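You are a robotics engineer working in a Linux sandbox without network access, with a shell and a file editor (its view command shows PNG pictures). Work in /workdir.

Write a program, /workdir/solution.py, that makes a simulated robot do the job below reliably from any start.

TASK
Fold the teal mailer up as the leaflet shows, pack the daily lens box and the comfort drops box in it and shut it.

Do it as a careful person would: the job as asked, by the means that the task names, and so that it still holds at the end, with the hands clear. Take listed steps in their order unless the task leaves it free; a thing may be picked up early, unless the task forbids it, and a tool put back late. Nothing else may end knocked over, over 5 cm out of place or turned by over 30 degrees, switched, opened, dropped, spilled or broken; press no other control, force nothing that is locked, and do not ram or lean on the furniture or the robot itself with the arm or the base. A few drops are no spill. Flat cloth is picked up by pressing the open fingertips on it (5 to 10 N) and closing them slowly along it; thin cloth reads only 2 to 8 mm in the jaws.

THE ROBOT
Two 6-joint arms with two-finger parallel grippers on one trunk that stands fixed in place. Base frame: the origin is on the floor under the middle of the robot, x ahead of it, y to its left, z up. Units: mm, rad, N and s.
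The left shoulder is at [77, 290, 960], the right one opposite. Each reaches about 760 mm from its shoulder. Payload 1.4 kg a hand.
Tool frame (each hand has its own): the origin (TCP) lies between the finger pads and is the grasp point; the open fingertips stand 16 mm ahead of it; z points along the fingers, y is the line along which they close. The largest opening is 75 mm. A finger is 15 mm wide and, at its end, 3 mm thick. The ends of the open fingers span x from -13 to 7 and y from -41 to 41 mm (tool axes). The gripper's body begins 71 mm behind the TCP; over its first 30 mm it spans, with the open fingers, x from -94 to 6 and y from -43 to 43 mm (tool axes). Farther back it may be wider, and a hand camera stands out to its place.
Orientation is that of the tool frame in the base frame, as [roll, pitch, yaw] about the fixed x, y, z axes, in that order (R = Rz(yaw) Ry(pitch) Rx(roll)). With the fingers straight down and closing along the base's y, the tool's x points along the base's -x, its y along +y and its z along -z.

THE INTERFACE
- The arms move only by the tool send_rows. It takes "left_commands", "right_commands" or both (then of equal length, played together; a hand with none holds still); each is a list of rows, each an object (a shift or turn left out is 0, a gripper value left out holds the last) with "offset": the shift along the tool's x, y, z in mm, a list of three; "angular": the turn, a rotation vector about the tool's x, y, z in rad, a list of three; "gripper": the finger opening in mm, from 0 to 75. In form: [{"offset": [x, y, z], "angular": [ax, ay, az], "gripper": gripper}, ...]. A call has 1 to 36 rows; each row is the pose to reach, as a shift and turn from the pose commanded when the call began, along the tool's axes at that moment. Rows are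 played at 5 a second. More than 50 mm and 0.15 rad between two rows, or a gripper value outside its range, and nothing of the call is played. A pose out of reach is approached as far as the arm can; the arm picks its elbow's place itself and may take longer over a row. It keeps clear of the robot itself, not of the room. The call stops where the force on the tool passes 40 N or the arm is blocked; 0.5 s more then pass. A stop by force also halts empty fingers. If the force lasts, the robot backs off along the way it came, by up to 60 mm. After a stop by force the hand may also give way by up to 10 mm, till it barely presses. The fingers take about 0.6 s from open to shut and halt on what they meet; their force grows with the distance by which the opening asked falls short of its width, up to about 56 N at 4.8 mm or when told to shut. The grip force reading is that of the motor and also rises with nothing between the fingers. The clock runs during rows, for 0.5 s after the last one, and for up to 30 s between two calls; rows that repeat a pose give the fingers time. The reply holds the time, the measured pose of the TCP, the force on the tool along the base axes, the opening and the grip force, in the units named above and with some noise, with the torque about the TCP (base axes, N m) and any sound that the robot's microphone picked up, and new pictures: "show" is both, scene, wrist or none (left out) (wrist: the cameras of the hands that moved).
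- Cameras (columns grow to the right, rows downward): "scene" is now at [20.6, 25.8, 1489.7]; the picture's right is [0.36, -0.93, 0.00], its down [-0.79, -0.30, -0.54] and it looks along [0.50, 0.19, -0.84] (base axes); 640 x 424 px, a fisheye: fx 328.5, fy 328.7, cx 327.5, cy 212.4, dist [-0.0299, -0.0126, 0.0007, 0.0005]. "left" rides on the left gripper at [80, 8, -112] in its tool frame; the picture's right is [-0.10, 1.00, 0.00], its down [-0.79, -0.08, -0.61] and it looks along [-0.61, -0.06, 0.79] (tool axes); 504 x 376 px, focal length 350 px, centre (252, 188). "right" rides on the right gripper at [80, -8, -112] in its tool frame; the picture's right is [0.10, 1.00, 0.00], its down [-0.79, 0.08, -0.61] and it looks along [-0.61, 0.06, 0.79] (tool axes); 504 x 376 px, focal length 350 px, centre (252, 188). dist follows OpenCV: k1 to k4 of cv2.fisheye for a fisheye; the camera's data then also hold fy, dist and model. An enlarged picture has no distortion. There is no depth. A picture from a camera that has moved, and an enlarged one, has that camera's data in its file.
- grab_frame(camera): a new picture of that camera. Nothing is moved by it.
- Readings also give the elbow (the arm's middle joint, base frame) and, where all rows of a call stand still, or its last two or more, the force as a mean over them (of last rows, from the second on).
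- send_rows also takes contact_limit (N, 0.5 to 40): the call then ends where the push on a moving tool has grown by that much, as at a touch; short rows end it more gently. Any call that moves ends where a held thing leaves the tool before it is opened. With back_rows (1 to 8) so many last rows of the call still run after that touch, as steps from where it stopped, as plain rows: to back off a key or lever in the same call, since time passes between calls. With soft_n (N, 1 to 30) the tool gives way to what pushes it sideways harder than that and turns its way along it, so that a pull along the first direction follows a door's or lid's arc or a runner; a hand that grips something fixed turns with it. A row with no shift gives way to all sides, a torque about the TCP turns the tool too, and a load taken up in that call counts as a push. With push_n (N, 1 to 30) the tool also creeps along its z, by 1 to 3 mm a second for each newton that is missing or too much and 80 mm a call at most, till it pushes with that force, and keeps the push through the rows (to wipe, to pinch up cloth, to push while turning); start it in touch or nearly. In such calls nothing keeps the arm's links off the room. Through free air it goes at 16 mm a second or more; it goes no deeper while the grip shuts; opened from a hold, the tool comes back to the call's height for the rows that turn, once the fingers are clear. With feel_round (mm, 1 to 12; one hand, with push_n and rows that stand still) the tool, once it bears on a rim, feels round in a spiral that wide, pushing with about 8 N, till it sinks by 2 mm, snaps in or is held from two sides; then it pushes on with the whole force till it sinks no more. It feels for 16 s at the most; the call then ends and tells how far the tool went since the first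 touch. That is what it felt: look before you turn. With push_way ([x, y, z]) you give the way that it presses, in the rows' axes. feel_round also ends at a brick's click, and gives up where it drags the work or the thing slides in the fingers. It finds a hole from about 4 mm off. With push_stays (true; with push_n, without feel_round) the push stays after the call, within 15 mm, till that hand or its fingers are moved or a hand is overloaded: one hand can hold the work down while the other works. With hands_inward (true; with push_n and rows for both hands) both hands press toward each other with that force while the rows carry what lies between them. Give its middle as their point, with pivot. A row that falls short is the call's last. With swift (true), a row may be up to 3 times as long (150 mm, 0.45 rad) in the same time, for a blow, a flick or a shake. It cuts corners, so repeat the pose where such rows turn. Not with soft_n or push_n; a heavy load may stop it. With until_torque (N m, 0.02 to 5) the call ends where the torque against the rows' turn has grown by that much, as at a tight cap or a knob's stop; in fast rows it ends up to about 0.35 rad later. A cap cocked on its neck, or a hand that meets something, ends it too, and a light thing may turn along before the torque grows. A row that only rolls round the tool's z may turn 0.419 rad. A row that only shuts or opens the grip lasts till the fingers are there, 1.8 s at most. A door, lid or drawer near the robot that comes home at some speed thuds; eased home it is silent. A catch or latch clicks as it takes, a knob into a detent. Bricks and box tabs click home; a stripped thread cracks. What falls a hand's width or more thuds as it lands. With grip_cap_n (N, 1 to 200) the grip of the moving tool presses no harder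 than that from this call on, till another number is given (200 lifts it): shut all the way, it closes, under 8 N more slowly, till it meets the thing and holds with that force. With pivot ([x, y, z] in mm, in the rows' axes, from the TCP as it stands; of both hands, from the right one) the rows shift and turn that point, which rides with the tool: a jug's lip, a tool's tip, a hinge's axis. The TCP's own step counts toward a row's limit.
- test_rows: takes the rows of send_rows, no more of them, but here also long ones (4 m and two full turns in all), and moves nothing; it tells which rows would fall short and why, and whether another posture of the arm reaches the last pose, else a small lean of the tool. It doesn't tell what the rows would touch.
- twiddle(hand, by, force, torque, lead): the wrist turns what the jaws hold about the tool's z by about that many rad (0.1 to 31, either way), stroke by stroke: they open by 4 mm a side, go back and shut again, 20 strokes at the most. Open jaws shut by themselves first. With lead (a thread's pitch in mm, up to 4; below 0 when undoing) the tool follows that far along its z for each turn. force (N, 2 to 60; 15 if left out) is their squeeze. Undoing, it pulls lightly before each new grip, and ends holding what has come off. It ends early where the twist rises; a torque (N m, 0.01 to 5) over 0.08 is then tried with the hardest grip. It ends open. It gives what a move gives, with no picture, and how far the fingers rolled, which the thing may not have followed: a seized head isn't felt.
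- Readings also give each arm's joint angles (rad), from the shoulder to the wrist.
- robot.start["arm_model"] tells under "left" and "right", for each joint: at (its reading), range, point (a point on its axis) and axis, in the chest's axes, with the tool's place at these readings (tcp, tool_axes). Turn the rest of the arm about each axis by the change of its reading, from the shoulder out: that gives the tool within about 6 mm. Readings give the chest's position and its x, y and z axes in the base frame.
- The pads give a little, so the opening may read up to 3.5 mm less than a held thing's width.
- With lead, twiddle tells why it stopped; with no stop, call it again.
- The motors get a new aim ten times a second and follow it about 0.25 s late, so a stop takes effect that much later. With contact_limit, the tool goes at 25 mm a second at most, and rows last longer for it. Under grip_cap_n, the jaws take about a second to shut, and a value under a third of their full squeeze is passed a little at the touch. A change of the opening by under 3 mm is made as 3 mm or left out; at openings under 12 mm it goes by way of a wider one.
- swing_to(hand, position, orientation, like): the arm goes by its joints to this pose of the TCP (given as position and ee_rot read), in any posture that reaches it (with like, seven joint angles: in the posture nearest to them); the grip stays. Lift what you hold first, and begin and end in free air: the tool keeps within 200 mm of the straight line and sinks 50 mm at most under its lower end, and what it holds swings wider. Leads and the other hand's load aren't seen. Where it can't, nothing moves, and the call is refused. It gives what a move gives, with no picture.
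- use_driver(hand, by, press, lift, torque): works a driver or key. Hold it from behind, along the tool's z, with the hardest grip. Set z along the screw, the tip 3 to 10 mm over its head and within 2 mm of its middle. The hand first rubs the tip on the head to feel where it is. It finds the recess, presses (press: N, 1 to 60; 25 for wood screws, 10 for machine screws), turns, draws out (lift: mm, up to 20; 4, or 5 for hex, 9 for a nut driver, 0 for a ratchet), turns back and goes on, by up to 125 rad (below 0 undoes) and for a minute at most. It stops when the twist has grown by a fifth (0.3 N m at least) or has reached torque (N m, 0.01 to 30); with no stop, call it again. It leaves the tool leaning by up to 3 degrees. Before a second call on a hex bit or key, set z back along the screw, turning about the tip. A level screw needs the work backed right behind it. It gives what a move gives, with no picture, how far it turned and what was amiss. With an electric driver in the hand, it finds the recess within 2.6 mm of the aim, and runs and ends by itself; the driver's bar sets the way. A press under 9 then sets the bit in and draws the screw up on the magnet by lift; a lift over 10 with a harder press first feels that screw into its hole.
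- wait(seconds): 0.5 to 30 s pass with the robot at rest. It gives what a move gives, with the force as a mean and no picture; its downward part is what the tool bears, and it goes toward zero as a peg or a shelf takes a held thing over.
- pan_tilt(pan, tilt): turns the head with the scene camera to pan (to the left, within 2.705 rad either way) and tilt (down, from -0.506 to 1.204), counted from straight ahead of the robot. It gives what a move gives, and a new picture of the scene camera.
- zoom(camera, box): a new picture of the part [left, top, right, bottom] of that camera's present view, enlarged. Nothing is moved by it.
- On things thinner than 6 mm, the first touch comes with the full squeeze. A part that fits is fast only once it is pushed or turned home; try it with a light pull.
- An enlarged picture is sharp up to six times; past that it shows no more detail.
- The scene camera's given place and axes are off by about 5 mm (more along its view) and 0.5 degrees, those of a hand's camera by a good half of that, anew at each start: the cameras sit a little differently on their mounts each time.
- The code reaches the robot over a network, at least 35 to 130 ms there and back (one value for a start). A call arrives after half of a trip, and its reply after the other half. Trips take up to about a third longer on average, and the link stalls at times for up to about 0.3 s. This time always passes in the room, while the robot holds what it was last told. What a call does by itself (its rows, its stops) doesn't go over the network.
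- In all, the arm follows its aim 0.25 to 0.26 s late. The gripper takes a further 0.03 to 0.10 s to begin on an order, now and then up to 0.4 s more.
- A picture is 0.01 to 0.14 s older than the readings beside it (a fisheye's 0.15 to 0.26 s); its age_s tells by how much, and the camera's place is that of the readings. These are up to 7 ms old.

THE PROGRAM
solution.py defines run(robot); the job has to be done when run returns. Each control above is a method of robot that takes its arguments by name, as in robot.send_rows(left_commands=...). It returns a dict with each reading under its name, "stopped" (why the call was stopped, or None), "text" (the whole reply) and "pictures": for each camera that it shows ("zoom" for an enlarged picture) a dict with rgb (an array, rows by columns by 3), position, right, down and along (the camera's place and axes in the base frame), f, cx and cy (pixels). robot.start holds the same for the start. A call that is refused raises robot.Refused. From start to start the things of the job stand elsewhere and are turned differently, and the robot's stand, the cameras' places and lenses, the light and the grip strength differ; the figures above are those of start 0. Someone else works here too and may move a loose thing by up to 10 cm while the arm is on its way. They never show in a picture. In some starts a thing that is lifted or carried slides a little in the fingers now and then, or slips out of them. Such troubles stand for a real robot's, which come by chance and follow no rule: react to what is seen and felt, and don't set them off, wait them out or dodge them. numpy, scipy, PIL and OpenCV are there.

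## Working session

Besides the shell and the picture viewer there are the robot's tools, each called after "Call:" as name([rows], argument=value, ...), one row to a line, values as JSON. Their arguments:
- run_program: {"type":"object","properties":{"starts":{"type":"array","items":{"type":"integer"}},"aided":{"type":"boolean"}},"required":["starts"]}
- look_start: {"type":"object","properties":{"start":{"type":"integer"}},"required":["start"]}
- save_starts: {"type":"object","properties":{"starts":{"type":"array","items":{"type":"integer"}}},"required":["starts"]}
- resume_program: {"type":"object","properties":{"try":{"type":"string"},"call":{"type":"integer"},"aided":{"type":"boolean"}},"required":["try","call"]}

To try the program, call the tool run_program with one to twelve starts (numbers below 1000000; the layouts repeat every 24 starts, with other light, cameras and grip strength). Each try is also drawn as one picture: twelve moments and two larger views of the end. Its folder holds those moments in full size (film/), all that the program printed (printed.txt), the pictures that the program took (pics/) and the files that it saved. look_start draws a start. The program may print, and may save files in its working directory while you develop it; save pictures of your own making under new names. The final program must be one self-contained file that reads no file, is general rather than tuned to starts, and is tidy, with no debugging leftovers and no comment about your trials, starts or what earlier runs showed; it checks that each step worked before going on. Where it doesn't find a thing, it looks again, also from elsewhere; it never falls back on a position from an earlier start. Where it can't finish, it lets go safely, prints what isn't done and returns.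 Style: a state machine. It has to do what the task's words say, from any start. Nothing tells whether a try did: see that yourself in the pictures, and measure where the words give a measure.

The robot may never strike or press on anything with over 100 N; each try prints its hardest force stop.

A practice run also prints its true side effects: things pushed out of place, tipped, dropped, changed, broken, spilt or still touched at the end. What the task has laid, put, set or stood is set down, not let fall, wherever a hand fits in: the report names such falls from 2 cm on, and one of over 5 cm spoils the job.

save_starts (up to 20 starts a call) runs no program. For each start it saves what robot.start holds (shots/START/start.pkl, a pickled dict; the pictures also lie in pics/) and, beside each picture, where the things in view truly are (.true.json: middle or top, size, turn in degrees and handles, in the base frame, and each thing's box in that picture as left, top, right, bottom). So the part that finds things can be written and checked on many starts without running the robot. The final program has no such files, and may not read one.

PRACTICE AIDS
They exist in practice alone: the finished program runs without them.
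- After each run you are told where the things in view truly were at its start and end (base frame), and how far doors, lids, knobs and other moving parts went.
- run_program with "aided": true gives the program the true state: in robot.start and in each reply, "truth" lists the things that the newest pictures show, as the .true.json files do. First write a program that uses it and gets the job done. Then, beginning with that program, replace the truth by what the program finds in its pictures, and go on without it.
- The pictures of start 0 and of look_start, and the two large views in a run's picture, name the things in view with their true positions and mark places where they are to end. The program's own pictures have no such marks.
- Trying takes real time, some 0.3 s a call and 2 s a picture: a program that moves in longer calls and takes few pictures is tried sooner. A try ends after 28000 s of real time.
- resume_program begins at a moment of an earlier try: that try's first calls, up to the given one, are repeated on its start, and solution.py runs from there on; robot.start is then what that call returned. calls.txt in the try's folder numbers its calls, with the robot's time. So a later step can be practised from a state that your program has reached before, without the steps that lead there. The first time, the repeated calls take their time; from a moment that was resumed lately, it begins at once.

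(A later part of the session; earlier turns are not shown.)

```bash
cd /workdir; cat src/60_job.py
```

```text
# ---------------------------------------------------------------- the job

OVERHANG = 28.0     # how far the flat front wall is to stand out over the table's edge
DRAG_GAIN = 1.12    # dragged card lags behind the fingertips

# How the left hand leans (toward, tilt, camera) while it pushes an ear to 0, 40, 80, 115 and 150 degrees.
EAR_LEANS = {'back': ([-100, -88, -55, -38, -18], [57, 55, 55, 56, 54], [163, 178, 200, 205, 190]),
             'front': ([-76, -76, -88, -92, -94], [50, 50, 48, 48, 47], [72, 64, 72, 87, 95])}


def back_way(angle):
    """Along the back wall from its crease, and square to its inner face, in the mailer's frame."""
    return X * cosd(angle) + Z * sind(angle), Z * cosd(angle) - X * sind(angle)


def front_way(angle):
    """Along the front wall from its crease, and square to its inner face, in the mailer's frame."""
    return Z * sind(angle) - X * cosd(angle), Z * cosd(angle) + X * sind(angle)


def outer_face(name, angles, u, v):
    """Where a place on a panel's outer face is in the mailer's frame at these angles, and which way is inward there."""
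    frame = Mailer(Pose(np.zeros(3), np.eye(3)), angles).frames()[name]
    return frame.at(u, v, 0), frame.R[:, 2]


def steps(start, end, step):
    return np.linspace(start, end, int(np.ceil(abs(end - start) / step)) + 1)


class Job:
    def __init__(self, robot):
        self.rig = Rig(robot)
        self.left, self.right = self.rig.left, self.rig.right
        self.mailer = self.edge = None
        self.around = []

    # ------------------------------------------------------------ moves that many steps share

    def placed(self, pose, side=1):
        """A pose given in the mailer's frame for its left half, taken to that side in the room."""
        return self.mailer.pose.then(pose.mirrored(side))

    def on_side(self, way, side):
        return Way(self.placed(way.pose, side), way.grip, self.way(way.push * [1, side, 1]))

    def way(self, *direction):
        return self.mailer.pose.R @ np.ravel(direction)

    def travel(self, hand, pose, grip=None):
        self.rig.travel(hand, pose, self.mailer.blocks() + self.around, grip)

    def park(self, *hands):
        for hand in hands or (self.left, self.right):
            self.travel(hand, PARKED.mirrored(hand.side))
            self.rig.anchor(hand)

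    def hover(self, hand, pose, grip, height=22):
        """Brings a hand straight over a pose."""
        self.travel(hand, pose.shifted(Z * height), grip)

    def press(self, poses, newtons):
        """Sets hovering hands {hand: pose} down and presses."""
        self.rig.go({hand: [Way(pose.shifted(Z * 5))] for hand, pose in poses.items()}, pace=12)
        self.rig.settle(*poses, tolerance=1.5)
        self.rig.go({hand: [Way(pose), Way(pose, push=-Z * newtons / 2), Way(pose, push=-Z * newtons)]
                     for hand, pose in poses.items()}, pace=4, hold=1)

    def lift(self, *hands, by=Z * 22):
        self.rig.go({hand: [Way(hand.aim.pose), Way(hand.aim.pose.shifted(by))] for hand in hands}, pace=15)

    def hold_down(self, hand, pose, grip, newtons):
        self.hover(hand, pose, grip)
        self.press({hand: pose}, newtons)

    # ------------------------------------------------------------ placing the blank

    def drag(self, goal):
        """Slides the blank toward a pose with a fingertip on each side wall."""
        spots = {hand: placing(np.array([0, 120, CARD]), leaning(0, 0, 180)) for hand in (self.left, self.right)}
        poses = {hand: self.placed(spot, hand.side) for hand, spot in spots.items()}
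        for hand, pose in poses.items():
            self.hover(hand, pose, 0)
        self.press(poses, 8)
        stages = [self.mailer.pose.toward(goal, share) for share in np.linspace(0, DRAG_GAIN, 5)[1:]]
        pull = 3 * unit(goal.p - self.mailer.pose.p) - Z * 8
        self.rig.go({hand: [Way(stage.then(spot.mirrored(hand.side)), push=pull) for stage in stages]
                     for hand, spot in spots.items()}, pace=8, hold=1)
        self.lift(*spots)
        self.mailer = Mailer(goal, self.mailer.angles)

    def bring_to_edge(self):
        goal = self.edge.shifted(self.edge.R[:, 0] * (116 - OVERHANG))
        for _ in range(5):
            self.look()
            off, skew = goal.local(self.mailer.pose.p), goal.gap(self.mailer.pose)[1]
            if abs(off[0]) < 2.5 and abs(off[1]) < 10 and skew < 0.03:
                return
            self.drag(goal)
        raise Trouble('the blank would not come to the table\'s edge')

    # ------------------------------------------------------------ back wall

    def under_lid(self, angle):
        """The left hand with its lower finger under the lid, which lies in line with the back wall."""
        along, inward = back_way(angle)
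        axes, grip = pointing([0.18, -1, -0.3], -inward), np.interp(angle, [45, 105], [75, 30])
        return Way(self.placed(placing([54, 54, CARD / 2] + 120 * along - inward * CARD / 2, axes, (7, grip / 2, 16))), grip)

    def raise_back_wall(self):
        """Tips the blank over the table's edge to get a finger under the lid, then swings lid and back wall up."""
        rig, left, right = self.rig, self.left, self.right
        tipper = self.placed(touching(np.array([-109, 25, CARD]), leaning(-90, 11, 90), -Z), -1)
        under = self.under_lid(7).pose
        outside = under.shifted(self.way(-18, 100, 6))
        self.hover(left, outside, 75, 30)
        self.hover(right, tipper, 0)
        rig.move(right, tipper.shifted(Z * 4), pace=10)
        rig.settle(right)
        rig.move(right, tipper.shifted(-Z * 4), push=-Z * 3, pace=2, hold=1)
        self.note('tipped')
        rig.go({left: [Way(outside), Way(under)]}, pace=20)
        self.note('under')
        self.lift(right, by=Z * 28)
        self.look()
        self.hold_down(right, self.placed(touching(np.array([-12, 8, CARD]), leaning(-25, 36, 72), -Z), -1), 0, 15)
        self.note('pressed')
        rig.go({left: [self.under_lid(angle) for angle in steps(7, 105, 5)]}, hold=3)
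        self.note('rolled')
        rig.go({left: [self.under_lid(angle) for angle in steps(105, 36, 5)]})
        self.note('back')
        rig.move(left, left.aim.pose.shifted(self.way(-18, 110, 25)))
        self.lift(right, by=self.way(-15, 0, 20))
        self.mailer = self.mailer.folded({'back': 48})
        self.park()

    def behind_lid(self, angle):
        along, inward = back_way(angle)
        reach, tilt = np.interp(angle, [45, 100, 122, 146], [115, 140, 130, 52]), np.interp(angle, [115, 146], [62, 40])
        return self.placed(touching([54, 52, CARD / 2] + reach * along - inward * CARD / 2, leaning(-88, tilt, -178), inward))

    def crease_back_wall(self):
        """Folds the back wall far over, so that it springs back to about upright."""
        rig, left, right = self.rig, self.left, self.right
        self.hold_down(right, self.placed(placing(np.array([0, 185, CARD]), leaning(-100, 29, -100)), -1), 75, 16)
        start = self.mailer.angles['back'] - 18
        self.travel(left, self.behind_lid(start).shifted(self.way(0, 100, 0)), 0)
        rig.move(left, self.behind_lid(start), pace=25)
        self.note('behind')
        rig.go({left: [Way(self.behind_lid(angle)) for angle in [*steps(start, 122, 5), *steps(124, 146, 2)]]})
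        self.note('146')
        rig.strive(left, [Way(self.behind_lid(angle), push=-Z * 8) for angle in steps(146, 156, 3)], 22)
        self.note('over')
        rig.wait(8)
        rig.ease(left, [Way(self.behind_lid(angle)) for angle in steps(156, 146, 3)])
        rig.go({left: [Way(self.behind_lid(angle)) for angle in [*steps(144, 124, 3), *steps(122, 72, 5)]]})
        self.note('sprung')
        rig.move(left, left.aim.pose.shifted(self.way(10, 100, 30)))
        self.lift(right)
        self.mailer = self.mailer.folded({'back': 90})
        self.park()

    # ------------------------------------------------------------ front wall

    def outside_front(self, angle, push=0.0):
        """The right hand astride the front wall, its near finger against the wall's outer face."""
        tilt, lean, grip, depth = (np.interp(angle, [30, 60, 90, 120, 145], row) for row in (
            [30, 28, 20, 15, 10], [25, 30, 34, 36, 36], [75, 75, 50, 30, 30], [18, 18, 14, 10, 9]))
        along, inward = front_way(angle)
        down = X * sind(tilt) - Z * cosd(tilt)
        axes = pointing(down * cosd(lean) + Y * sind(lean), cross(Y, down))
        rim = [-54, -22, CARD / 2] + 62 * along - inward * CARD / 2
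        tip = rim + depth * (down if angle < 90 - tilt else -along)
        return Way(self.placed(placing(tip, axes, (7, grip / 2, 16))), grip, self.way(inward * push))

    def crease_front_wall(self):
        """Hooks the overhanging front wall and folds it far over, so that it springs back to about upright."""
        rig, left, right = self.rig, self.left, self.right
        self.hold_down(left, self.placed(touching(np.array([17, 36, CARD]), leaning(-110, 39, 75), -Z)), 0, 25)
        hooked = self.outside_front(0).pose
        beside = hooked.shifted(self.way(-14, 0, 2))
        self.hover(right, beside, 75, 35)
        rig.go({right: [Way(beside), Way(hooked)]}, pace=8)
        self.note('hooked')
        rig.go({left: [left.aim._replace(push=self.way(-3, 0, -25))],
                right: [self.outside_front(angle, min(angle / 6, 4)) for angle in steps(0, 50, 5)]})
        rig.strive(right, [self.outside_front(angle, 5) for angle in steps(55, 140, 5)], 13)
        self.note('140')
        rig.strive(right, [self.outside_front(angle)._replace(push=self.way(2, 0, -9)) for angle in steps(143, 164, 3)], 22)
        self.note('over')
        rig.wait(8)
        rig.ease(right, [self.outside_front(angle) for angle in steps(164, 140, 4)])
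        rig.go({right: [self.outside_front(angle) for angle in steps(135, 75, 5)]})
        self.note('sprung')
        self.lift(right, by=self.way(-10, -10, 45))
        self.lift(left, by=self.way(0, 25, 25))
        self.mailer = self.mailer.folded({'front': 90})
        self.park()

    # ------------------------------------------------------------ ears

    def behind_ear(self, wall, side, angle, push=0.0):
        """The hand of that side with its fingertips against the outer face of an ear, low down."""
        axes = leaning(*(np.interp(angle, [0, 40, 80, 115, 150], row) for row in EAR_LEANS[wall]))
        end = 1 if wall == 'back' else -1
        spot, inward = outer_face((wall + ' ear', 1), {(wall + ' ear', 1): max(angle, 0), wall: 87}, 68 * end, 119)
        spot = spot + min(angle, 0) * np.array([-0.75 * end, 0, 0]) - Y * np.interp(angle, [-25, 0], [10, 0])
        return self.on_side(Way(touching(spot, axes, inward), 0, inward * push), side)

    def astride_front(self, side, angle):
        """The hand of that side with the front wall between its fingers."""
        frame = Mailer(Pose(np.zeros(3), np.eye(3)), {'front': angle}).frames()['front']
        return self.placed(frame.then(placing(np.array([-80, 42, CARD / 2]), pointing([cosd(32), -sind(32), 0], Z))), side)

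    def pinch_front(self, hand):
        astride = self.astride_front(hand.side, min(self.mailer.angles['front'], 88))
        self.travel(hand, astride.shifted(Z * 58), 36)
        self.rig.move(hand, astride.shifted(Z * 2), pace=15)
        self.rig.settle(hand)
        self.rig.set_grip(hand, 0)

    def bear_down(self, hand):
        """Sets the pinched mailer down with its front wall upright, and presses it on the table."""
        upright = self.astride_front(hand.side, 87)
        self.rig.go({hand: [Way(upright.shifted(Z * 3)), *(Way(upright, push=-Z * newtons) for newtons in (0, 10, 20))]}, pace=12)
        self.mailer = self.mailer.folded({'front': 87})

    def let_go_front(self, hand):
        self.rig.go({hand: [Way(hand.aim.pose)]})
        self.rig.set_grip(hand, 30)
        self.lift(hand, by=Z * 58)

    def crease_ears(self, side):
        """Folds both ears of a side far in, so that they spring back to about square."""
        rig, worker, holder = self.rig, self.rig.hands[side], self.rig.hands[-side]
        self.pinch_front(holder)
        self.bear_down(holder)
        self.look()
        for wall in ('back', 'front'):
            first = min(self.mailer.angles[wall + ' ear', side], 0) - 25
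            start = self.behind_ear(wall, side, first).pose
            self.travel(worker, start.shifted(self.way(0, 25 * side, 12)), 0)
            rig.move(worker, start, pace=15)
            self.note('behind')
            rig.go({worker: [self.behind_ear(wall, side, angle, np.clip(angle / 10, 0, 1.5)) for angle in steps(first, 20, 8)]})
            rig.strive(worker, [self.behind_ear(wall, side, angle, 2) for angle in steps(28, 152, 8)], 7, stride=3)
            self.note('over')
            rig.wait(6)
            rig.ease(worker, [self.behind_ear(wall, side, angle) for angle in steps(150, 60, 8)])
            self.lift(worker, by=self.way(-8, 25 * side, 25))
            self.mailer = self.mailer.folded({(wall + ' ear', side): 85})
            self.note('sprung')
        self.let_go_front(holder)
        self.park()

    # ------------------------------------------------------------ side walls

    def astride_ears(self, side, u, z):
        """The hand of that side with both ears of that side between its fingers."""
        return self.placed(placing(np.array([u, 85, z]), pointing([sind(43), 0, -cosd(43)], Y), (7, 0, 16)), side)

    def clamp_ears(self, hand):
        """Takes both ears of a side in one grip and draws them down on the base, which sets both walls upright."""
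        rig, side = self.rig, hand.side
        swing = 0.45 * max(92 - self.mailer.angles['back'], 0)
        self.travel(hand, self.astride_ears(side, -5, 80), 40)
        rig.move(hand, self.astride_ears(side, 8 + swing, 26), pace=15)
        rig.settle(hand)
        rig.set_grip(hand, 0, grip_cap_n=12)
        low = self.astride_ears(side, 8, CARD)
        rig.go({hand: [Way(low.shifted(Z * 4), push=-Z * 4), Way(low, push=-Z * 9), Way(low, push=-Z * 14)]}, pace=6, hold=1)
        rig.set_grip(hand, 0, grip_cap_n=200)

    def let_go_ears(self, hand):
        self.rig.go({hand: [Way(hand.aim.pose.shifted(Z * 2))]})
        self.rig.set_grip(hand, 24)
        self.lift(hand, by=self.way(-20, 0, 75))

    def rolling_side(self, side, fold, push=0.0):
        """The hand of that side on a side wall whose three creases are folded by so many degrees in all."""
        inward_lean, forward_lean, u = (np.interp(fold, [20, 50, 90, 120, 180], row) for row in (
            [58, 52, 22, 0, 0], [0, 0, 20, 35, 35], [-30, -30, -22, -14, -12]))
        axes = pointing([np.tan(np.radians(forward_lean)), -np.tan(np.radians(inward_lean)), -1], Y)
        over = max(fold - 90, 0)
        top = min(0.8 * over, 88)
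        angles = {('outer', 1): min(fold, 90), ('top', 1): top, ('inner', 1): over - top}
        ramp = 103 - inward_lean
        if fold < ramp:
            rim, inward = outer_face(('inner', 1), angles, u, 218)
            spot = rim - 22 * (Y * cosd(ramp) + Z * sind(ramp))
        else:
            spot, inward = outer_face(('inner', 1), angles, u, np.interp(fold, [50, 100, 150, 195, 245], [196, 196, 180, 180, 203]))
        grip = np.interp(fold, [115, 165], [0, 44]) if fold < 180 else np.interp(fold, [180, 225, 270], [106, 96, 93]) - spot[1]
        tip = (np.interp(fold, [90, 150], [1.5, 7]), -grip / 2 - np.interp(fold, [150, 210], [2.5, 0]), 16)
        return self.on_side(Way(placing(spot, axes, tip), grip, inward * push), side)

    def get_under_side(self, side):
        """Lifts the pinched mailer to get a fingertip under the flat side wall, and sets it down again."""
        rig, worker, holder = self.rig, self.rig.hands[side], self.rig.hands[-side]
        under = self.rolling_side(side, 20).pose
        outside = under.shifted(self.way(0, 40 * side, 8))
        self.hover(worker, outside, 0)
        rig.go({holder: [Way(holder.aim.pose), Way(self.astride_front(-side, 72).shifted(Z * 85))]}, pace=15)
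        rig.go({worker: [Way(outside), Way(under)]}, pace=12)
        self.note('under')
        self.bear_down(holder)

    def roll_side_wall(self, side, first):
        """Raises a side wall, rolls its inner half over the ears and squeezes its tabs into their slots."""
        rig, worker, holder = self.rig, self.rig.hands[side], self.rig.hands[-side]
        self.get_under_side(side)
        self.look()
        rig.strive(worker, [self.rolling_side(side, fold, 2) for fold in steps(20, 90, 5)], 6, stride=4)
        rig.strive(worker, [self.rolling_side(side, fold, 5) for fold in steps(96, 180, 7)], 14)
        self.note('180')
        if first:
            self.let_go_front(holder)
            self.look()
            self.clamp_ears(holder)
            self.look()
        rig.strive(worker, [self.rolling_side(side, fold)._replace(push=-Z * 6) for fold in steps(187, 215, 7)], 14)
        self.note('215')
        rig.ease(worker, [self.rolling_side(side, fold) for fold in steps(222, 250, 7)])
        self.note('250')
        rig.go({worker: [self.rolling_side(side, fold) for fold in steps(257, 270, 7)]})
        self.note('270')
        rig.set_grip(worker, 0)
        self.note('squeezed')
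        rig.set_grip(worker, 30)
        self.note('open')
        self.lift(worker, by=self.way(-40, 0, 65))
        self.mailer = self.mailer.folded({(name, side): 90 for name in ('outer', 'top', 'inner')})
        (self.let_go_ears if first else self.let_go_front)(holder)
        self.park()
```

```bash
cd /workdir; cat dev/aid.py dev/mk.sh dev/sh.py dev/at.py dev/cl.py
```

```text
# ======== dev harness
import pickle, traceback, json
np.set_printoptions(precision=1, suppress=True, linewidth=200)
CAL0={-1:([-8.1,-13.0,6.0,-23.8,-14.4,30.2],[-3.5,2.2,2.3,-6.9,-3.1,0.4]),1:([14.7,-6.8,2.9,-30.1,40.4,42.7],[0.7,0.1,-0.7,-3.7,-3.6,-1.8])}
def tname(n):
    n=n[12:]
    for w,s in (('left ',1),('right ',-1)):
        if n.startswith(w): return ({'outer wall':'outer','inner wall':'inner','wall top':'top','lid wing':'wing'}.get(n[len(w):],n[len(w):]),s)
    return {'front wall':'front','back wall':'back','tuck flap':'tuck'}.get(n,n)
def short(k): return k if isinstance(k,str) else 'LR'[k[1]<0]+''.join(w[0] for w in k[0].split())
def things(t): return (t.get('things',[]) if isinstance(t,dict) else t) or []
def pix(c,P):
    d=np.asarray(P,float)-c['position']; x,y,z=d@c['right'],d@c['down'],d@c['along']
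    if c.get('model')=='fisheye':
        r=np.hypot(x,y)+1e-9; t=np.arctan2(r,z); k=c['dist']; td=t*(1+k[0]*t**2+k[1]*t**4+k[2]*t**6+k[3]*t**8)
        return np.array([c['cx']+c['f']*td*x/r,c['cy']+c['fy']*td*y/r])
    return np.array([c['cx']+c['f']*x/z,c['cy']+c['f']*y/z])
def tpose(truth):
    t=[t for t in truth if t['name']=='teal mailer']
    if not t: return None,None
    t=t[0]; return Pose(np.array([*t['centre'][:2],740.]),turn(Z,(t['yaw']+180)%180-90)),t
DIGITS=0; QUIET=[]
def tline(truth):
    p,t=tpose(truth); s='' if t is None else 'M(%d,%d,%d) y%d t%d '%(*t['centre'],(t['yaw']+180)%180-90,t['tilt'])
    return s+' '.join(sorted('%s=%.*f'%(short(tname(t['name'])),DIGITS,t['now']) for t in truth if 'now' in t and abs(t['now'])>1.5 and not any(w in t['name'] for w in QUIET)))
class Dev(Job):
    def __init__(s,robot):
        Job.__init__(s,robot); s.shots=[]; s.robot=robot; s.scene=None; s.log=[]
    def setup(s,anchor=True):
        for side,(q,m) in CAL0.items():
            h=s.rig.hands[side]; h.offsets=np.array(q)/1000; h.mount=np.array(m); h.forget()
            if anchor: s.rig.anchor(h)
        s.edge=Pose(np.array([290.,0,740]),np.eye(3))
        s.scene=s.rig.take(s.robot.pan_tilt(pan=-0.1,tilt=1.15))['pictures']['scene']
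    def zoom(s,half=None):
        half=half or getattr(s,'half',95)
        c=np.array([420,0,790.]) if s.mailer is None else s.mailer.pose.at(20,0,50); x,y=pix(s.scene,c)
        r=s.robot.zoom(camera='scene',box=[x-half*4/3,y-half,x+half*4/3,y+half]); return r['pictures']['zoom'],things(r.get('truth'))
    def keep(s,tag,pic,truth):
        s.shots.append((tag,pic['rgb'])); s.log.append(dict(tag=tag,pic=pic,truth=truth,hands={k:(h.pose(),h.width) for k,h in s.rig.hands.items()},
        state={k:(tuple(h.command),(tuple(h.aim.pose),h.aim.grip,h.aim.push),h.trim,h.slack,h.grip,h.offsets,h.mount) for k,h in s.rig.hands.items()},
        mailer=None if s.mailer is None else (tuple(s.mailer.pose),dict(s.mailer.angles)),clock=s.rig.reply.get('clock'),scene={k:v for k,v in s.scene.items() if k!='rgb'}))
    def restore(s,run,tag,i=-1):
        x=[x for x in pickle.load(open('/workdir/runs/%s/log.pkl'%run,'rb')) if x['tag']==tag][i]; s.edge=Pose(np.array([290.,0,740]),np.eye(3)); s.scene=x['scene']
        for k,(c,a,*r) in x['state'].items():
            h=s.rig.hands[k]; h.command=Pose(*c); h.aim=Way(Pose(*a[0]),*a[1:]); h.trim,h.slack,h.grip,h.offsets,h.mount=r
            if type(s.robot).__name__=='Mock': s.robot.put(h.name,h.command); h.read(s.robot.rep())
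        s.mailer=Mailer(Pose(*x['mailer'][0]),x['mailer'][1])
    def note(s,tag,cam=None):
        if cam is None: pic,t=s.zoom()
        else: r=s.robot.grab_frame(camera=cam); pic,t=r['pictures'][cam],things(r.get('truth'))
        s.keep(tag,pic,t); out=[]
        for h in (s.left,s.right):
            if np.linalg.norm(h.aim.pose.p-PARKED.mirrored(h.side).p)>5: out.append('%s e%s F%s w%.0f'%(h.name[0],np.round(h.pose().at(TIP)-h.aim.pose.at(TIP)).astype(int),np.round(h.force).astype(int),h.width)+('' if not h.aim.push.any() else ' P%s'%np.round(h.aim.push).astype(int)))
        print(tag+':',tline(t),'|',' '.join(out)); return t
    def update(s,t):
        p,m=tpose(t)
        if s.mailer is None: s.mailer=Mailer(p)
        s.mailer=Mailer(p or s.mailer.pose,{**s.mailer.angles,**{tname(x['name']):x['now'] for x in t if 'now' in x and x['name'].startswith('teal')}})
    def look(s):
        t=s.note('look'); s.update(t)
        if tpose(t)[0] is None: s.update(s.note('look','left'))
    def sheet(s,cols=4,w=400):
        from PIL import Image
        sh=[x for x in s.shots if x[0]!='look' or x is s.shots[-1]][-16:]; hh=w*3//4; im=np.zeros((-(-len(sh)//cols)*hh,cols*w,3),np.uint8)
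        for i,(tag,x) in enumerate(sh):
            x=(255*(cv2.resize(x,(w,hh),interpolation=cv2.INTER_AREA)/255.)**0.75).astype(np.uint8); cv2.putText(x,tag,(5,20),0,0.6,(255,255,0),2)
            im[i//cols*hh:i//cols*hh+hh,i%cols*w:i%cols*w+w]=x
        Image.fromarray(im).save('sheet.png')
_take=Rig.take
def take(s,reply):
    t=[l for l in reply.get('text','').split('\n') if 'click' in l or 'thud' in l or 'sound' in l or 'heard' in l]
    if t: print('SOUND',t)
    if reply.get('stopped'): print('STOP',reply['stopped'][:70])
    return _take(s,reply)
Rig.take=take
def run(robot):
    d=Dev(robot)
    try: work(d)
    except Exception as e:
        print('ERR',[(f.name,f.lineno) for f in traceback.extract_tb(e.__traceback__)][1:],repr(e)[:500])
        if type(robot).__name__=='Mock': raise
        d.note('err')
    finally:
        if d.shots: d.sheet(); pickle.dump([dict(x,hands={k:(tuple(v[0]),v[1]) for k,v in x['hands'].items()}) for x in d.log],open('log.pkl','wb'))
#!/bin/bash
# usage: mk.sh  (work() on stdin)
cd /workdir; cat > dev/work.py; cat src/[0-8]*.py dev/aid.py dev/work.py > solution.py; python3 -m py_compile solution.py
python3 dev/mock.py 2>&1 | tail -${1:-7}
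import sys,pickle,numpy as np,cv2
from PIL import Image
L=pickle.load(open(f'/workdir/runs/{sys.argv[1]}/log.pkl','rb')); sel=[]
for a in sys.argv[2:]:
    t,_,k=a.partition(':'); sel.append([x for x in L if x['tag']==t][int(k or -1)])
w=int(1500/min(len(sel),3)); hh=w*3//4; cols=min(len(sel),3); im=np.zeros((-(-len(sel)//cols)*hh,cols*w,3),np.uint8)
for i,s in enumerate(sel):
    x=(255*(cv2.resize(s['pic']['rgb'],(w,hh),interpolation=cv2.INTER_AREA)/255.)**0.7).astype(np.uint8); cv2.putText(x,s['tag'],(5,20),0,0.6,(255,255,0),2)
    im[i//cols*hh:i//cols*hh+hh,i%cols*w:i%cols*w+w]=x
Image.fromarray(im).save('/workdir/pics/s.png')
# call number of a note: python3 dev/at.py RUN tag [i]
import sys,pickle
L=pickle.load(open(f'/workdir/runs/{sys.argv[1]}/log.pkl','rb')); x=[x for x in L if x['tag']==sys.argv[2]][int((sys.argv+[-1])[3])]
C=[l.split() for l in open(f'/workdir/runs/{sys.argv[1]}/calls.txt') if l[0].isdigit()]
print(x['clock'],[c[0]+':'+c[3]+'@'+c[1] for c in C if -0.3<float(c[1])-x['clock']<0.5])
# clearance of src poses: exec this, then rep(side,pose,grip,angles,other)
import glob,numpy as np
G={}; exec(open('/workdir/dev/geo.py').read(),G)
exec(''.join(open(f).read() for f in sorted(glob.glob('/workdir/src/[0-8]*.py'))))
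np.set_printoptions(precision=0,suppress=True,linewidth=200)
J=Job.__new__(Job); O=np.array([378,0,740.]); J.mailer=Mailer(Pose(O,np.eye(3)))
def at(y=0,x=378):
    global O; O=np.array([x,y,740.]); J.mailer=Mailer(Pose(O,np.eye(3)))
HN={1:'left',-1:'right'}
def gp(side,pose,grip,ang,other=None,skip=(),kmin=1):
    T=G['poses'](ang,O); return G['gaps'](HN[side],pose.p,pose.R,grip,T,None if other is None else tuple(other),skip,kmin)
def rep(tag,side,pose,grip,ang,other=None,skip=(),kmin=1):
    T=G['poses'](ang,O); print(tag,np.round(gp(side,pose,grip,ang,other,skip,kmin)),G['boxgap'](HN[side],pose.p,pose.R,grip,T,kmin,skip,who=True))
search,soft=G['search'],G['soft']
```

```bash
cd /workdir; cat dev/work.py; echo ------; cat runs/039_start0/printed.txt | tail -50; echo -----; tail -30 runs/039_start0/calls.txt
```

```text
MOCK=((380,0),0,{'back':70,'front':70}); DIGITS=1; QUIET=['ear','wing']
def work(d):
    d.setup(); d.half=70; d.look(); d.mailer.angles.update(back=68,front=71)
    d.pinch_front(d.right); self=d; side=1; rig=d.rig; worker,holder=d.left,d.right
    self.get_under_side(side); self.look()
    rig.strive(worker, [self.rolling_side(side, fold, 2) for fold in steps(20, 90, 5)], 6, stride=4)
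    rig.strive(worker, [self.rolling_side(side, fold, 5) for fold in steps(96, 180, 7)], 14)
    self.let_go_front(holder); self.look(); self.clamp_ears(holder); self.look()
    rig.strive(worker, [self.rolling_side(side, fold)._replace(push=-Z * 6) for fold in steps(187, 215, 7)], 14)
    rig.ease(worker, [self.rolling_side(side, fold) for fold in steps(222, 250, 7)])
    self.note('250')
    rig.go({worker:[Way(self.rolling_side(side,270).pose,worker.grip)]},pace=3); self.note('moved')
    for cap in (7,12,17,23,30,40):
        rig.set_grip(worker,0,grip_cap_n=cap); rig.wait(1); self.note('cap%d'%cap)
        if cap in (17,30):
            up=worker.aim
            rig.go({worker:[Way(up.pose.shifted(-Z*5),0,-Z*12)]},pace=1.5,hold=2); self.note('down')
            rig.go({worker:[Way(worker.aim.pose,0)]})
    rig.set_grip(worker,30,grip_cap_n=200); self.note('open')
------
look: M(383,-1,741) y0 t0  | 
under: M(375,-3,806) y0 t19 back=67.9 front=53.0 | l e[-1  0 -1] F[ 3  1 -3] w0 r e[-3  0  0] F[ 0  0 -2] w2
look: M(379,-3,742) y0 t0 Li=6.4 Lo=12.1 Lt=7.1 back=67.8 front=87.1 | l e[ 3  0 -2] F[ 2  1 -3] w0 r e[-3 -2 -1] F[-1 -2 30] w2 P[  0   0 -20]
look: M(380,-6,741) y0 t0 Li=19.6 Lo=90.4 Lt=67.7 back=67.7 front=86.5 | l e[-2 -5 -1] F[-2  2  3] w46 P[ 1 -1 -4] r e[2 1 0] F[ 0  0 -2] w30
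look: M(382,-9,741) y1 t0 Li=19.0 Lo=90.3 Lt=67.0 back=91.2 front=82.9 | l e[ 0 -8 -1] F[1 0 2] w46 P[ 1 -1 -4] r e[2 0 1] F[-3 -3 26] w2 P[  0   0 -14]
250: M(382,-9,741) y1 t0 Li=66.1 Lo=90.1 Lt=85.9 back=91.2 front=83.0 | l e[ 3 -4  2] F[-1 -1  3] w30 r e[2 0 1] F[-2 -2 25] w2 P[  0   0 -14]
moved: M(382,-9,741) y1 t0 Li=74.3 Lo=90.0 Lt=86.1 back=91.2 front=83.0 | l e[ 3 -6  1] F[ 0 -2  0] w30 r e[2 0 1] F[-3 -3 26] w2 P[  0   0 -14]
cap7: M(382,-9,742) y1 t0 Li=81.6 Lo=89.7 Lt=84.0 back=91.3 front=83.0 | l e[ 3 -6  1] F[0 0 1] w20 r e[2 0 1] F[-3 -1 24] w2 P[  0   0 -14]
cap12: M(382,-9,741) y1 t0 Li=82.7 Lo=89.5 Lt=83.4 back=91.3 front=83.0 | l e[ 3 -6  1] F[ 2 -2  1] w19 r e[2 0 1] F[-3 -1 25] w2 P[  0   0 -14]
cap17: M(382,-9,742) y1 t0 Li=86.4 Lo=89.4 Lt=81.1 back=91.3 front=83.0 | l e[ 3 -6  1] F[1 0 0] w18 r e[2 0 1] F[-2 -1 26] w2 P[  0   0 -14]
down: M(382,-9,741) y1 t0 Li=87.0 Lo=89.4 Lt=80.6 back=91.3 front=83.0 | l e[ 3 -7  3] F[-3  2 23] w18 P[  0   0 -12] r e[2 0 1] F[-2 -2 25] w2 P[  0   0 -14]
cap23: M(382,-9,741) y1 t0 Li=91.8 Lo=89.5 Lt=77.5 back=91.3 front=83.0 | l e[ 4 -4  4] F[-3 -1  4] w17 r e[1 0 1] F[-3 -1 25] w2 P[  0   0 -14]
cap30: M(382,-9,741) y1 t0 Li=97.7 Lo=89.7 Lt=73.9 back=91.3 front=83.0 | l e[ 4 -4  5] F[-3  2  4] w15 r e[1 0 1] F[-2 -2 25] w2 P[  0   0 -14]
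down: M(382,-9,741) y1 t0 Li=104.7 Lo=90.1 Lt=69.9 back=91.3 front=83.0 | l e[ 2 -2  4] F[-10   5  35] w13 P[  0   0 -12] r e[2 0 1] F[-2  0 25] w2 P[  0   0 -14]
cap40: M(383,-8,742) y1 t0 Li=107.4 Lo=89.9 Lt=72.7 back=91.3 front=83.0 | l e[ 3 -2  1] F[-2  1  0] w9 r e[1 0 1] F[-1 -1 24] w2 P[  0   0 -14]
open: M(383,-8,742) y1 t0 Li=106.3 Lo=89.9 Lt=72.8 back=91.3 front=83.0 | l e[ 5 -3  3] F[-2  3  1] w30 r e[1 0 1] F[-2 -2 25] w2 P[  0   0 -14]
-----
474 462.5 s zoom
475 462.6 s test_rows
476 464.0 s send_rows
477 465.6 s wait
478 465.7 s zoom
479 465.8 s test_rows
480 467.6 s send_rows
481 467.7 s zoom
482 467.9 s test_rows
483 468.8 s send_rows
484 468.9 s test_rows
485 470.2 s send_rows
486 471.8 s wait
487 471.9 s zoom
488 472.0 s test_rows
489 473.2 s send_rows
490 474.8 s wait
491 474.9 s zoom
492 475.0 s test_rows
493 476.8 s send_rows
494 476.9 s zoom
495 477.0 s test_rows
496 478.0 s send_rows
497 478.1 s test_rows
498 479.3 s send_rows
499 480.9 s wait
500 481.0 s zoom
501 481.1 s test_rows
502 482.5 s send_rows
503 482.6 s zoom
```

```bash
cd /workdir; cat dev/geo.py; cat dev/mock.py; cat dev/vis0.py
```

```text
# offline clearance tool
for _f in ('lib0','kin'): exec(open(f'/workdir/dev/{_f}.py').read())
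rad=np.radians; TIP=np.array([1.5,0,16.])
X,Y,Z=np.eye(3)
def arc(cu,cv,r,a0,a1,n=4): return [(cu+r*np.cos(a),cv+r*np.sin(a)) for a in np.radians(np.linspace(a0,a1,n))]
def rect(u0,u1,v0,v1): return [(u0,v0),(u1,v0),(u1,v1),(u0,v1)]
PAN={'base':(None,None,None,rect(-54,54,-88,88)),'F':('base',(-54,0),(0,1),rect(-116,-54,-85,85)),'B':('base',(54,0),(0,-1),rect(54,117.5,-85,85)),
     'lid':('B',(117.5,0),(0,-1),rect(117.5,219.5,-77,77)),'T':('lid',(219.5,0),(0,-1),[(219.5,-72)]+arc(255,-52,20,-90,0)+arc(255,52,20,0,90)+[(219.5,72)])}
for S,s in (('L',1),('R',-1)):
    m=lambda P:[(u,s*v) for u,v in P]; ear=[(56.5,85),(114.5,85),(113,110),(98,134),(60,134),(56.5,130)]
    PAN[S+'f']=('F',(0,s*85),(s,0),m([(-u,v) for u,v in ear])); PAN[S+'b']=('B',(0,s*85),(s,0),m(ear))
    PAN[S+'o']=('base',(0,s*88),(s,0),m(rect(-54.5,54.5,88,151.4))); PAN[S+'t']=(S+'o',(0,s*151.4),(s,0),m(rect(-51,51,151.4,158.4)))
    PAN[S+'i']=(S+'t',(0,s*158.4),(s,0),m([(-51,158.4),(51,158.4),(47.5,217.5),(37,220.5),(-37,220.5),(-47.5,217.5)]))
    PAN[S+'w']=('lid',(0,s*76.5),(s,0),m([(118,77),(120,88),(123,97),(129,106),(140,116),(161,130),(194,130),(212,77)]))
def poses(ang,o=np.zeros(3),M=np.eye(3)):
    T={}
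    for k,(par,p,ax,poly) in PAN.items():
        if par is None: T[k]=(np.asarray(o,float),M); continue
        t,R=T[par]; r=rv(np.array([*ax,0.])*rad(ang.get(k,0))); p=np.array([*p,1.5]); T[k]=(t+R@(p-r@p),R@r)
    return T
def hand_pts(h,w):
    P=[];K=[]
    for back in (0,3,6,10,15,20,28,36,43,50,57,64,71,78):
        x0=np.interp(back,[0,10,50,71],[-4,-13,-50,-94]); th=np.interp(back,[0,28,75],[2.5,6.5,21])
        for x in np.linspace(x0,7,2+int((7-x0)/12)):
            for s in (1,-1):
                for y in (0,th): P.append([x,s*(w/2+y),16-back]); K.append(0 if back<=36 else 1)
    for z in (-71,-86,-101):
        for x in np.linspace(-94,6,9):
            for y in np.linspace(-43,43,8):
                if z==-71 or x in (-94,6) or abs(y)==43: P.append([x,y,z]); K.append(2)
    for z in (-115,-130,-145,-160):
        for a in np.linspace(0,2*np.pi,12,endpoint=False): P.append([-44+30*np.cos(a),30*np.sin(a),z]); K.append(3)
    cy=8 if h=='left' else -8
    for x in np.linspace(-10,75,8): P.append([x,cy,-117]); K.append(4)
    for d in np.ndindex(2,2,2): P.append(np.array([87,cy,-120])+(np.array(d)-0.5)*26); K.append(4)
    return np.array(P,float),np.array(K)
def pdist(P,T,k):
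    t,R=T[k]; L=(P-t)@R; poly=np.array(PAN[k][3],float); a=poly; d=np.roll(poly,-1,0)-a; w=L[:,None,:2]-a
    s=np.clip((w*d).sum(-1)/(d*d).sum(-1),0,1); e=np.linalg.norm(w-s[...,None]*d,axis=-1).min(1); c=d[:,0]*w[...,1]-d[:,1]*w[...,0]
    e[(c>=0).all(1)|(c<=0).all(1)]=0
    return np.hypot(e,L[:,2]-1.5)-1.5
CAPS=np.array([(0,0,0,10,-5,0,-55,8),(0,-5,0,5,-70,0,-58,8),(0,-5,28,-85,-80,28,-85,17),(0,-5,-28,-85,-80,-28,-85,17),(0,-44,0,-100,-44,0,-160,36),(0,-20,-4,-122,85,-8,-120,8),(0,86,-8,-120,88,-8,-120,17),
      (1,0,0,0,-55,0,0,43),(1,-30,0,-20,0,0,-74,39),(1,0,-15,-74,0,15,-74,41),(2,0,0,0,0,0,-200,43)],float)
def caps(h,p,R):
    if h=='left': p,R=MIR@p,MIR@R@MIR
    q=ik('right',p,R); pts,R=chain('right',q); S,E,J,W,P=pts; n=np.array([-np.sin(q[0]),np.cos(q[0]),0]); d=unit(W-J); f=unit(J-E)
    F=[(P,R),(W,np.column_stack([np.cross(n,d),n,d])),(J,np.column_stack([np.cross(n,f),n,f]))]
    t=np.linspace(0,1,8)[:,None]; out=np.array([F[int(c[0])][0]+(c[1:4]*(1-t)+c[4:7]*t)@F[int(c[0])][1].T for c in CAPS])
    return out@MIR if h=='left' else out
RADS=np.repeat(CAPS[:,7],8)
def armgap(a,b):
    A,B=caps('left',*a).reshape(-1,3),caps('right',*b).reshape(-1,3)
    return (np.linalg.norm(A[:,None]-B,axis=-1)-RADS[:,None]-RADS).min()
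def bodygap(h,p,R):
    A=caps(h,p,R).reshape(-1,3); d=np.maximum(np.abs(A-[40,0,880])-[112,405,13],0)
    return (np.linalg.norm(d,axis=1)-RADS).min()
def tablegap(h,p,R,w,edge=290,kmin=1):
    P,K=hand_pts(h,w); P=p+P[K>=kmin]@R.T; A=caps(h,p,R).reshape(-1,3)[56:]
    f=lambda P:np.where((P[:,0]>edge)&(P[:,2]<740),P[:,2]-740,np.hypot(np.maximum(edge-P[:,0],0),np.maximum(P[:,2]-740,0)))
    return min(f(P).min(),(f(A)-RADS[56:]+7).min())
def boxgap(h,p,R,w,T,kmin=1,skip=(),kmax=9,who=False):
    if ik(h,p,R) is None: return ('reach',-99) if who else -99
    P,K=hand_pts(h,w); P=p+P[(K>=kmin)&(K<=kmax)]@R.T; A=caps(h,p,R).reshape(-1,3)[56:]
    d={k:min(pdist(P,T,k).min(),(pdist(A,T,k)-RADS[56:]+7).min()) for k in PAN if k not in skip}; k=min(d,key=d.get)
    return (k,int(round(d[k]))) if who else d[k]
def ori(az,tilt,roll):
    """tool z leans by tilt toward azimuth az; roll 0 = camera on the upper side (toward az), +90 = camera to the left of az"""
    return rv(Z*rad(az))@rv(-Y*rad(tilt))@rv(Z*rad(roll))@np.diag([1.,-1,-1])
def draw(scenes,fn='/workdir/pics/g.png',c=(400,0,800),sc=0.7,W=400):
    from PIL import Image
    rows=[]
    for T,hands in scenes:
        ims=[]
        for ex,ey in ((-Y,-X),(-Y,-Z),(X,-Z)):
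            im=np.full((W*3//4,W,3),255,np.uint8); f=lambda P:np.round(np.stack([(P-c)@ex,(P-c)@ey],-1)*sc+[W/2,W*3/8]).astype(np.int32)
            cv2.polylines(im,[f(np.array([[290,-500,740],[290,500,740],[900,500,740],[900,-500,740.]]))],True,(150,150,150))
            cv2.polylines(im,[f(np.array([[-70,-405,893],[152,-405,893],[152,405,893],[-70,405,893.]]))],True,(0,0,0))
            for k in PAN: cv2.polylines(im,[f(T[k][0]+np.array([[*x,1.5] for x in PAN[k][3]])@T[k][1].T)],True,(0,140,140))
            for h,p,R,w in hands:
                col=(220,0,0) if h=='left' else (0,0,220); P,K=hand_pts(h,w); Q=f(p+P@R.T)
                for sel in ((K<2)&(P[:,1]>=0),(K<2)&(P[:,1]<=0),K==2,K==3,(K==4)&(P[:,0]<76),(K==4)&(P[:,0]>72)): cv2.polylines(im,[cv2.convexHull(Q[sel])],True,col)
                for A,r in zip(caps(h,p,R)[7:],CAPS[7:,7]):
                    a=np.linspace(0,6.28,16); cv2.polylines(im,[cv2.convexHull(np.vstack([q+np.round((r-7)*sc*np.stack([np.cos(a),np.sin(a)],1)) for q in f(A[[0,-1]])]).astype(np.int32))],True,tuple(int(0.4*x+150) for x in col))
            im[:,-1]=0; im[-1]=0; ims.append(im)
        rows.append(np.hstack(ims))
    Image.fromarray(np.vstack(rows)).save(fn)
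def lean(az,tilt,cam):
    a=rad(az); return rv(np.array([np.sin(a),-np.cos(a),0])*rad(tilt))@rv(Z*rad(cam))@np.diag([1.,-1,-1])
def mir(h,R): return R if h=='left' else MIR@R@MIR
def corner(R,n,w=0,finger=None):
    """fingertip corner farthest along n"""
    ys=(-w/2-2.5,w/2+2.5) if finger is None else (finger*w/2,finger*(w/2+2.5))
    C=np.array([[x,y,16.] for x in (-4,7) for y in ys]); return C[np.argmax(C@R.T@n)]
def search(f,x0,sc,n=300,seed=0):
    g=np.random.default_rng(seed); x=np.array(x0,float); b=f(x); sc=np.array(sc,float)
    for i in range(n):
        y=x+sc*g.normal(size=len(x))*(1.5*(1-i/n)+0.1)*(g.random(len(x))<0.6); v=f(y)
        if v>b: x,b=y,v
    return x,b
def soft(v,k=4.):
    v=np.array(v,float); m=v.min(); return m-k*np.log(np.exp(-(v-m)/k).sum())
def gaps(h,p,R,w,T,other=None,skip=(),kmin=1):
    m=margin(h,p,R)
    if m<-1: return [-200]*5
    return [m*80,bodygap(h,p,R)+5,tablegap(h,p,R,w),boxgap(h,p,R,w,T,kmin,skip),99 if other is None else (armgap((p,R),other) if h=='left' else armgap(other,(p,R)))]
# dry run: kinematic robot; truth echoes the program's own belief (or dev.MOCK state)
import sys,pickle,numpy as np,copy,os,io,contextlib,time,json,glob
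os.chdir('/tmp'); ns={}; exec(open('/workdir/solution.py').read(),ns)
from scipy.spatial.transform import Rotation as Rot
Pose=ns['Pose']
class Mock:
    Refused=RuntimeError; mock=1
    def __init__(s,n):
        s.start=pickle.load(open(f'/workdir/shots/{n}/start.pkl','rb')); s.st=copy.deepcopy(s.start); s.n=0; s.t=0
        s.st['pictures']['zoom']=s.st['pictures']['left']; s.st['text']=''; s.trace=[]
    def rep(s): s.n+=1; s.st['clock']=round(s.t,1); return dict(s.st)
    def put(s,h,P): s.st[h+'_position']=list(P.p); s.st[h+'_ee_rot']=list(Rot.from_matrix(P.R).as_euler('xyz'))
    def send_rows(s,left_commands=None,right_commands=None,**kw):
        for h,rows in (('left',left_commands),('right',right_commands)):
            if not rows: continue
            assert len(rows)<=36; P=Q=Pose(np.array(s.st[h+'_position']),Rot.from_euler('xyz',s.st[h+'_ee_rot']).as_matrix())
            for r in rows:
                N=Pose(P.at(r['offset']),P.R@ns['rotation'](r['angular'])); d,a=Q.gap(N); assert d<=50 and a<=0.15,(d,a); Q=N
                assert 0<=r['gripper']<=75; s.st[h+'_width']=r['gripper']
            s.put(h,Q)
        B={sd:ns['arm_balls'](sd,ns['inverse'](sd,Pose(np.array(s.st[h+'_position']),Rot.from_euler('xyz',s.st[h+'_ee_rot']).as_matrix())),s.st[h+'_width']) for h,sd in (('left',1),('right',-1))}
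        g=(np.linalg.norm(B[1][0][:,None]-B[-1][0],axis=2)-B[1][1][:,None]-B[-1][1]).min(); b=min((np.linalg.norm(np.maximum(abs(c-[40,0,880])-[112,405,13],0),axis=1)-r).min() for c,r in B.values())
        if min(g,b)<10:
            f=[x for x in __import__('traceback').extract_stack() if x.filename=='<string>'][2]; W[f.name,f.lineno]=np.minimum(W.get((f.name,f.lineno),99),[round(g),round(b)])
        s.t+=0.5+0.2*len(left_commands or right_commands); return s.rep()
    def swing_to(s,hand,position,orientation,like=None): s.st[hand+'_position']=position; s.st[hand+'_ee_rot']=orientation; return s.rep()
    def __getattr__(s,k): return lambda **kw: s.rep()
W={}; m=Mock(0); D=ns['Dev']
def look(s):
    if s.mailer is None:
        o,y,a=ns.get('MOCK',((461,-58),4,{})); s.mailer=ns['Mailer'](Pose(np.array([*o,740.]),ns['turn'](ns['Z'],y)),a)
        for h in s.rig.hands.values():
            if a: m.put(h.name,h.order(ns['Way'](ns['PARKED'].mirrored(h.side)))); s.rig.take(m.rep()); h.forget()
D.look=look; D.update=lambda s,t:None
t=time.time()
with contextlib.redirect_stdout(io.StringIO()): ns['run'](m)
print('mock ok',m.n,'calls',round(m.t),'s; cpu',round(time.time()-t,1))
if W: print('tight (arms, body):',W)
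TH=3.0
def arc(cu,cv,r,a0,a1,n=6): return [(cu+r*np.cos(a),cv+r*np.sin(a)) for a in np.radians(np.linspace(a0,a1,n))]
def flat_outline():
    half=[arc(-116,0,11,0,90)+[(-116,85)], [(-114.5,85),(-113,110),(-98,134),(-60,134),(-56.5,130)],
          [(-54.5,136),(-54.5,151)],[(-51,151),(-47.5,217.5),(-38,217.5)],[(-16,217.5),(16,217.5)],[(38,217.5),(47.5,217.5),(51,151)],[(54.5,151),(54.5,136)],
          [(56.5,130),(60,134),(98,134),(113,110),(114.5,92)],
          [(120,88),(123,97),(129,106),(140,116),(161,130),(194,130),(212,77)],[(219.5,72)]+arc(255.5,52,20,90,0)+[(275.5,0)]]
    for u0,u1 in ((17,39),(-39,-17)): half.append([(u0,79),(u1,79),(u1,83.5),(u0,83.5),(u0,79)])
    P=[];N=[];ID=[];k=0
    for line in half:
        for a,c in zip(line,line[1:]):
            a,c=np.array(a,float),np.array(c,float); L=np.linalg.norm(c-a); d=(c-a)/L; n=max(1,int(L/4))
            for t in (np.arange(n)+0.5)/n:
                x=a+(c-a)*t
                for s in (1,-1): P.append([x[0],s*x[1],TH]); N.append([-d[1],s*d[0],0]); ID.append(k)
            k+=1
    return np.array(P),np.array(N),np.array(ID)
def tealness(rgb):
    f=rgb.astype(np.float32); return np.minimum(f[...,1],f[...,2]+12)-f[...,0]
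def cam_of(pic): return np.array(pic['position'],float), Rot.from_matrix(np.column_stack([pic['right'],pic['down'],pic['along']])).as_matrix()
def proj(pic,c,R,P):
    d=(P-c)@R; z=np.maximum(d[...,2],1)
    return np.stack([pic['cx']+pic['f']*d[...,0]/z,pic['cy']+pic['f']*d[...,1]/z],-1)
def fit_flat(pic,o,M,mask=None,debug=False,ranges=(30,20,12,6,4,3)):
    P0,N0,ID=flat_outline(); P=o+P0@M.T; N=N0@M.T
    c0,R0=cam_of(pic); x=np.zeros(6); t=cv2.GaussianBlur(tealness(pic['rgb']),(0,0),0.7); H,Wd=t.shape
    lvl=np.percentile(t,90)
    pose=lambda x:(c0+x[:3],rv(x[3:]/200)@R0)
    for rng in ranges:
        c,R=pose(x); uv=proj(pic,c,R,P); tv=proj(pic,c,R,P+np.cross(N,M[:,2]))-uv; n=np.stack([tv[:,1],-tv[:,0]],1); n/=np.linalg.norm(n,axis=1)[:,None]+1e-9
        n*=np.sign(((proj(pic,c,R,P+N)-uv)*n).sum(1))[:,None]
        s=np.arange(-rng-1,rng+1.1,0.5); q=(uv[:,None]+s[None,:,None]*n[:,None]).astype(np.float32)
        prof=cv2.remap(t,q[...,0],q[...,1],cv2.INTER_LINEAR,borderMode=cv2.BORDER_REPLICATE)
        g=prof[:,:-4]-prof[:,4:]; sg=s[2:-2]
        if mask is not None: g=g*(cv2.remap(mask,q[...,0],q[...,1],cv2.INTER_NEAREST)[:,2:-2]==0)
        k=np.clip(np.argmax(g*(1-0.3*np.abs(sg)/rng),1),1,len(sg)-2); i=np.arange(len(k)); a,m,d=g[i,k-1],g[i,k],g[i,k+1]
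        off=sg[k]+0.5*np.clip(0.5*(a-d)/np.minimum(a-2*m+d,-1e-3),-1,1)
        ok=(m>0.2*lvl)&(uv[:,0]>2)&(uv[:,0]<Wd-3)&(uv[:,1]>2)&(uv[:,1]<H-3)&((P-c)@R[:,2]>20)
        tgt=uv+off[:,None]*n
        for it in range(4):
            res=lambda x:((proj(pic,*pose(x),P[ok])-tgt[ok])*n[ok]).sum(1)
            r=res(x); J=np.stack([(res(x+1e-3*e)-r)/1e-3 for e in np.eye(6)],1); sc=max(0.6,rng/5); w=1/(1+(r/sc)**2)/sc**2
            pr=np.eye(6)/10**2; Hs=J.T@(w[:,None]*J)+pr; x=x-np.linalg.solve(Hs,J.T@(w*r)+pr@x)
    r=res(x); c,R=pose(x)
    mmpx=np.abs(((proj(pic,c,R,P+N)-proj(pic,c,R,P))*n).sum(1))[ok]
    return dict(c=c,R=R,x=x,n=int((np.abs(r)<1.5).sum()),rms=float(np.median(np.abs(r))) if len(r) else 9,uv=proj(pic,c,R,P),ok=ok,r=r,ID=ID[ok],rmm=-r/mmpx,cov=np.linalg.inv(Hs),tgt=tgt[ok])
def finger_mask(pic):
    f=pic['rgb'].astype(np.float32); dark=((f.max(2)<110)&(tealness(pic['rgb'])<15)).astype(np.uint8)
    dark=cv2.morphologyEx(dark,cv2.MORPH_OPEN,np.ones((5,5),np.uint8)); return cv2.dilate(dark,np.ones((9,9),np.uint8))
```

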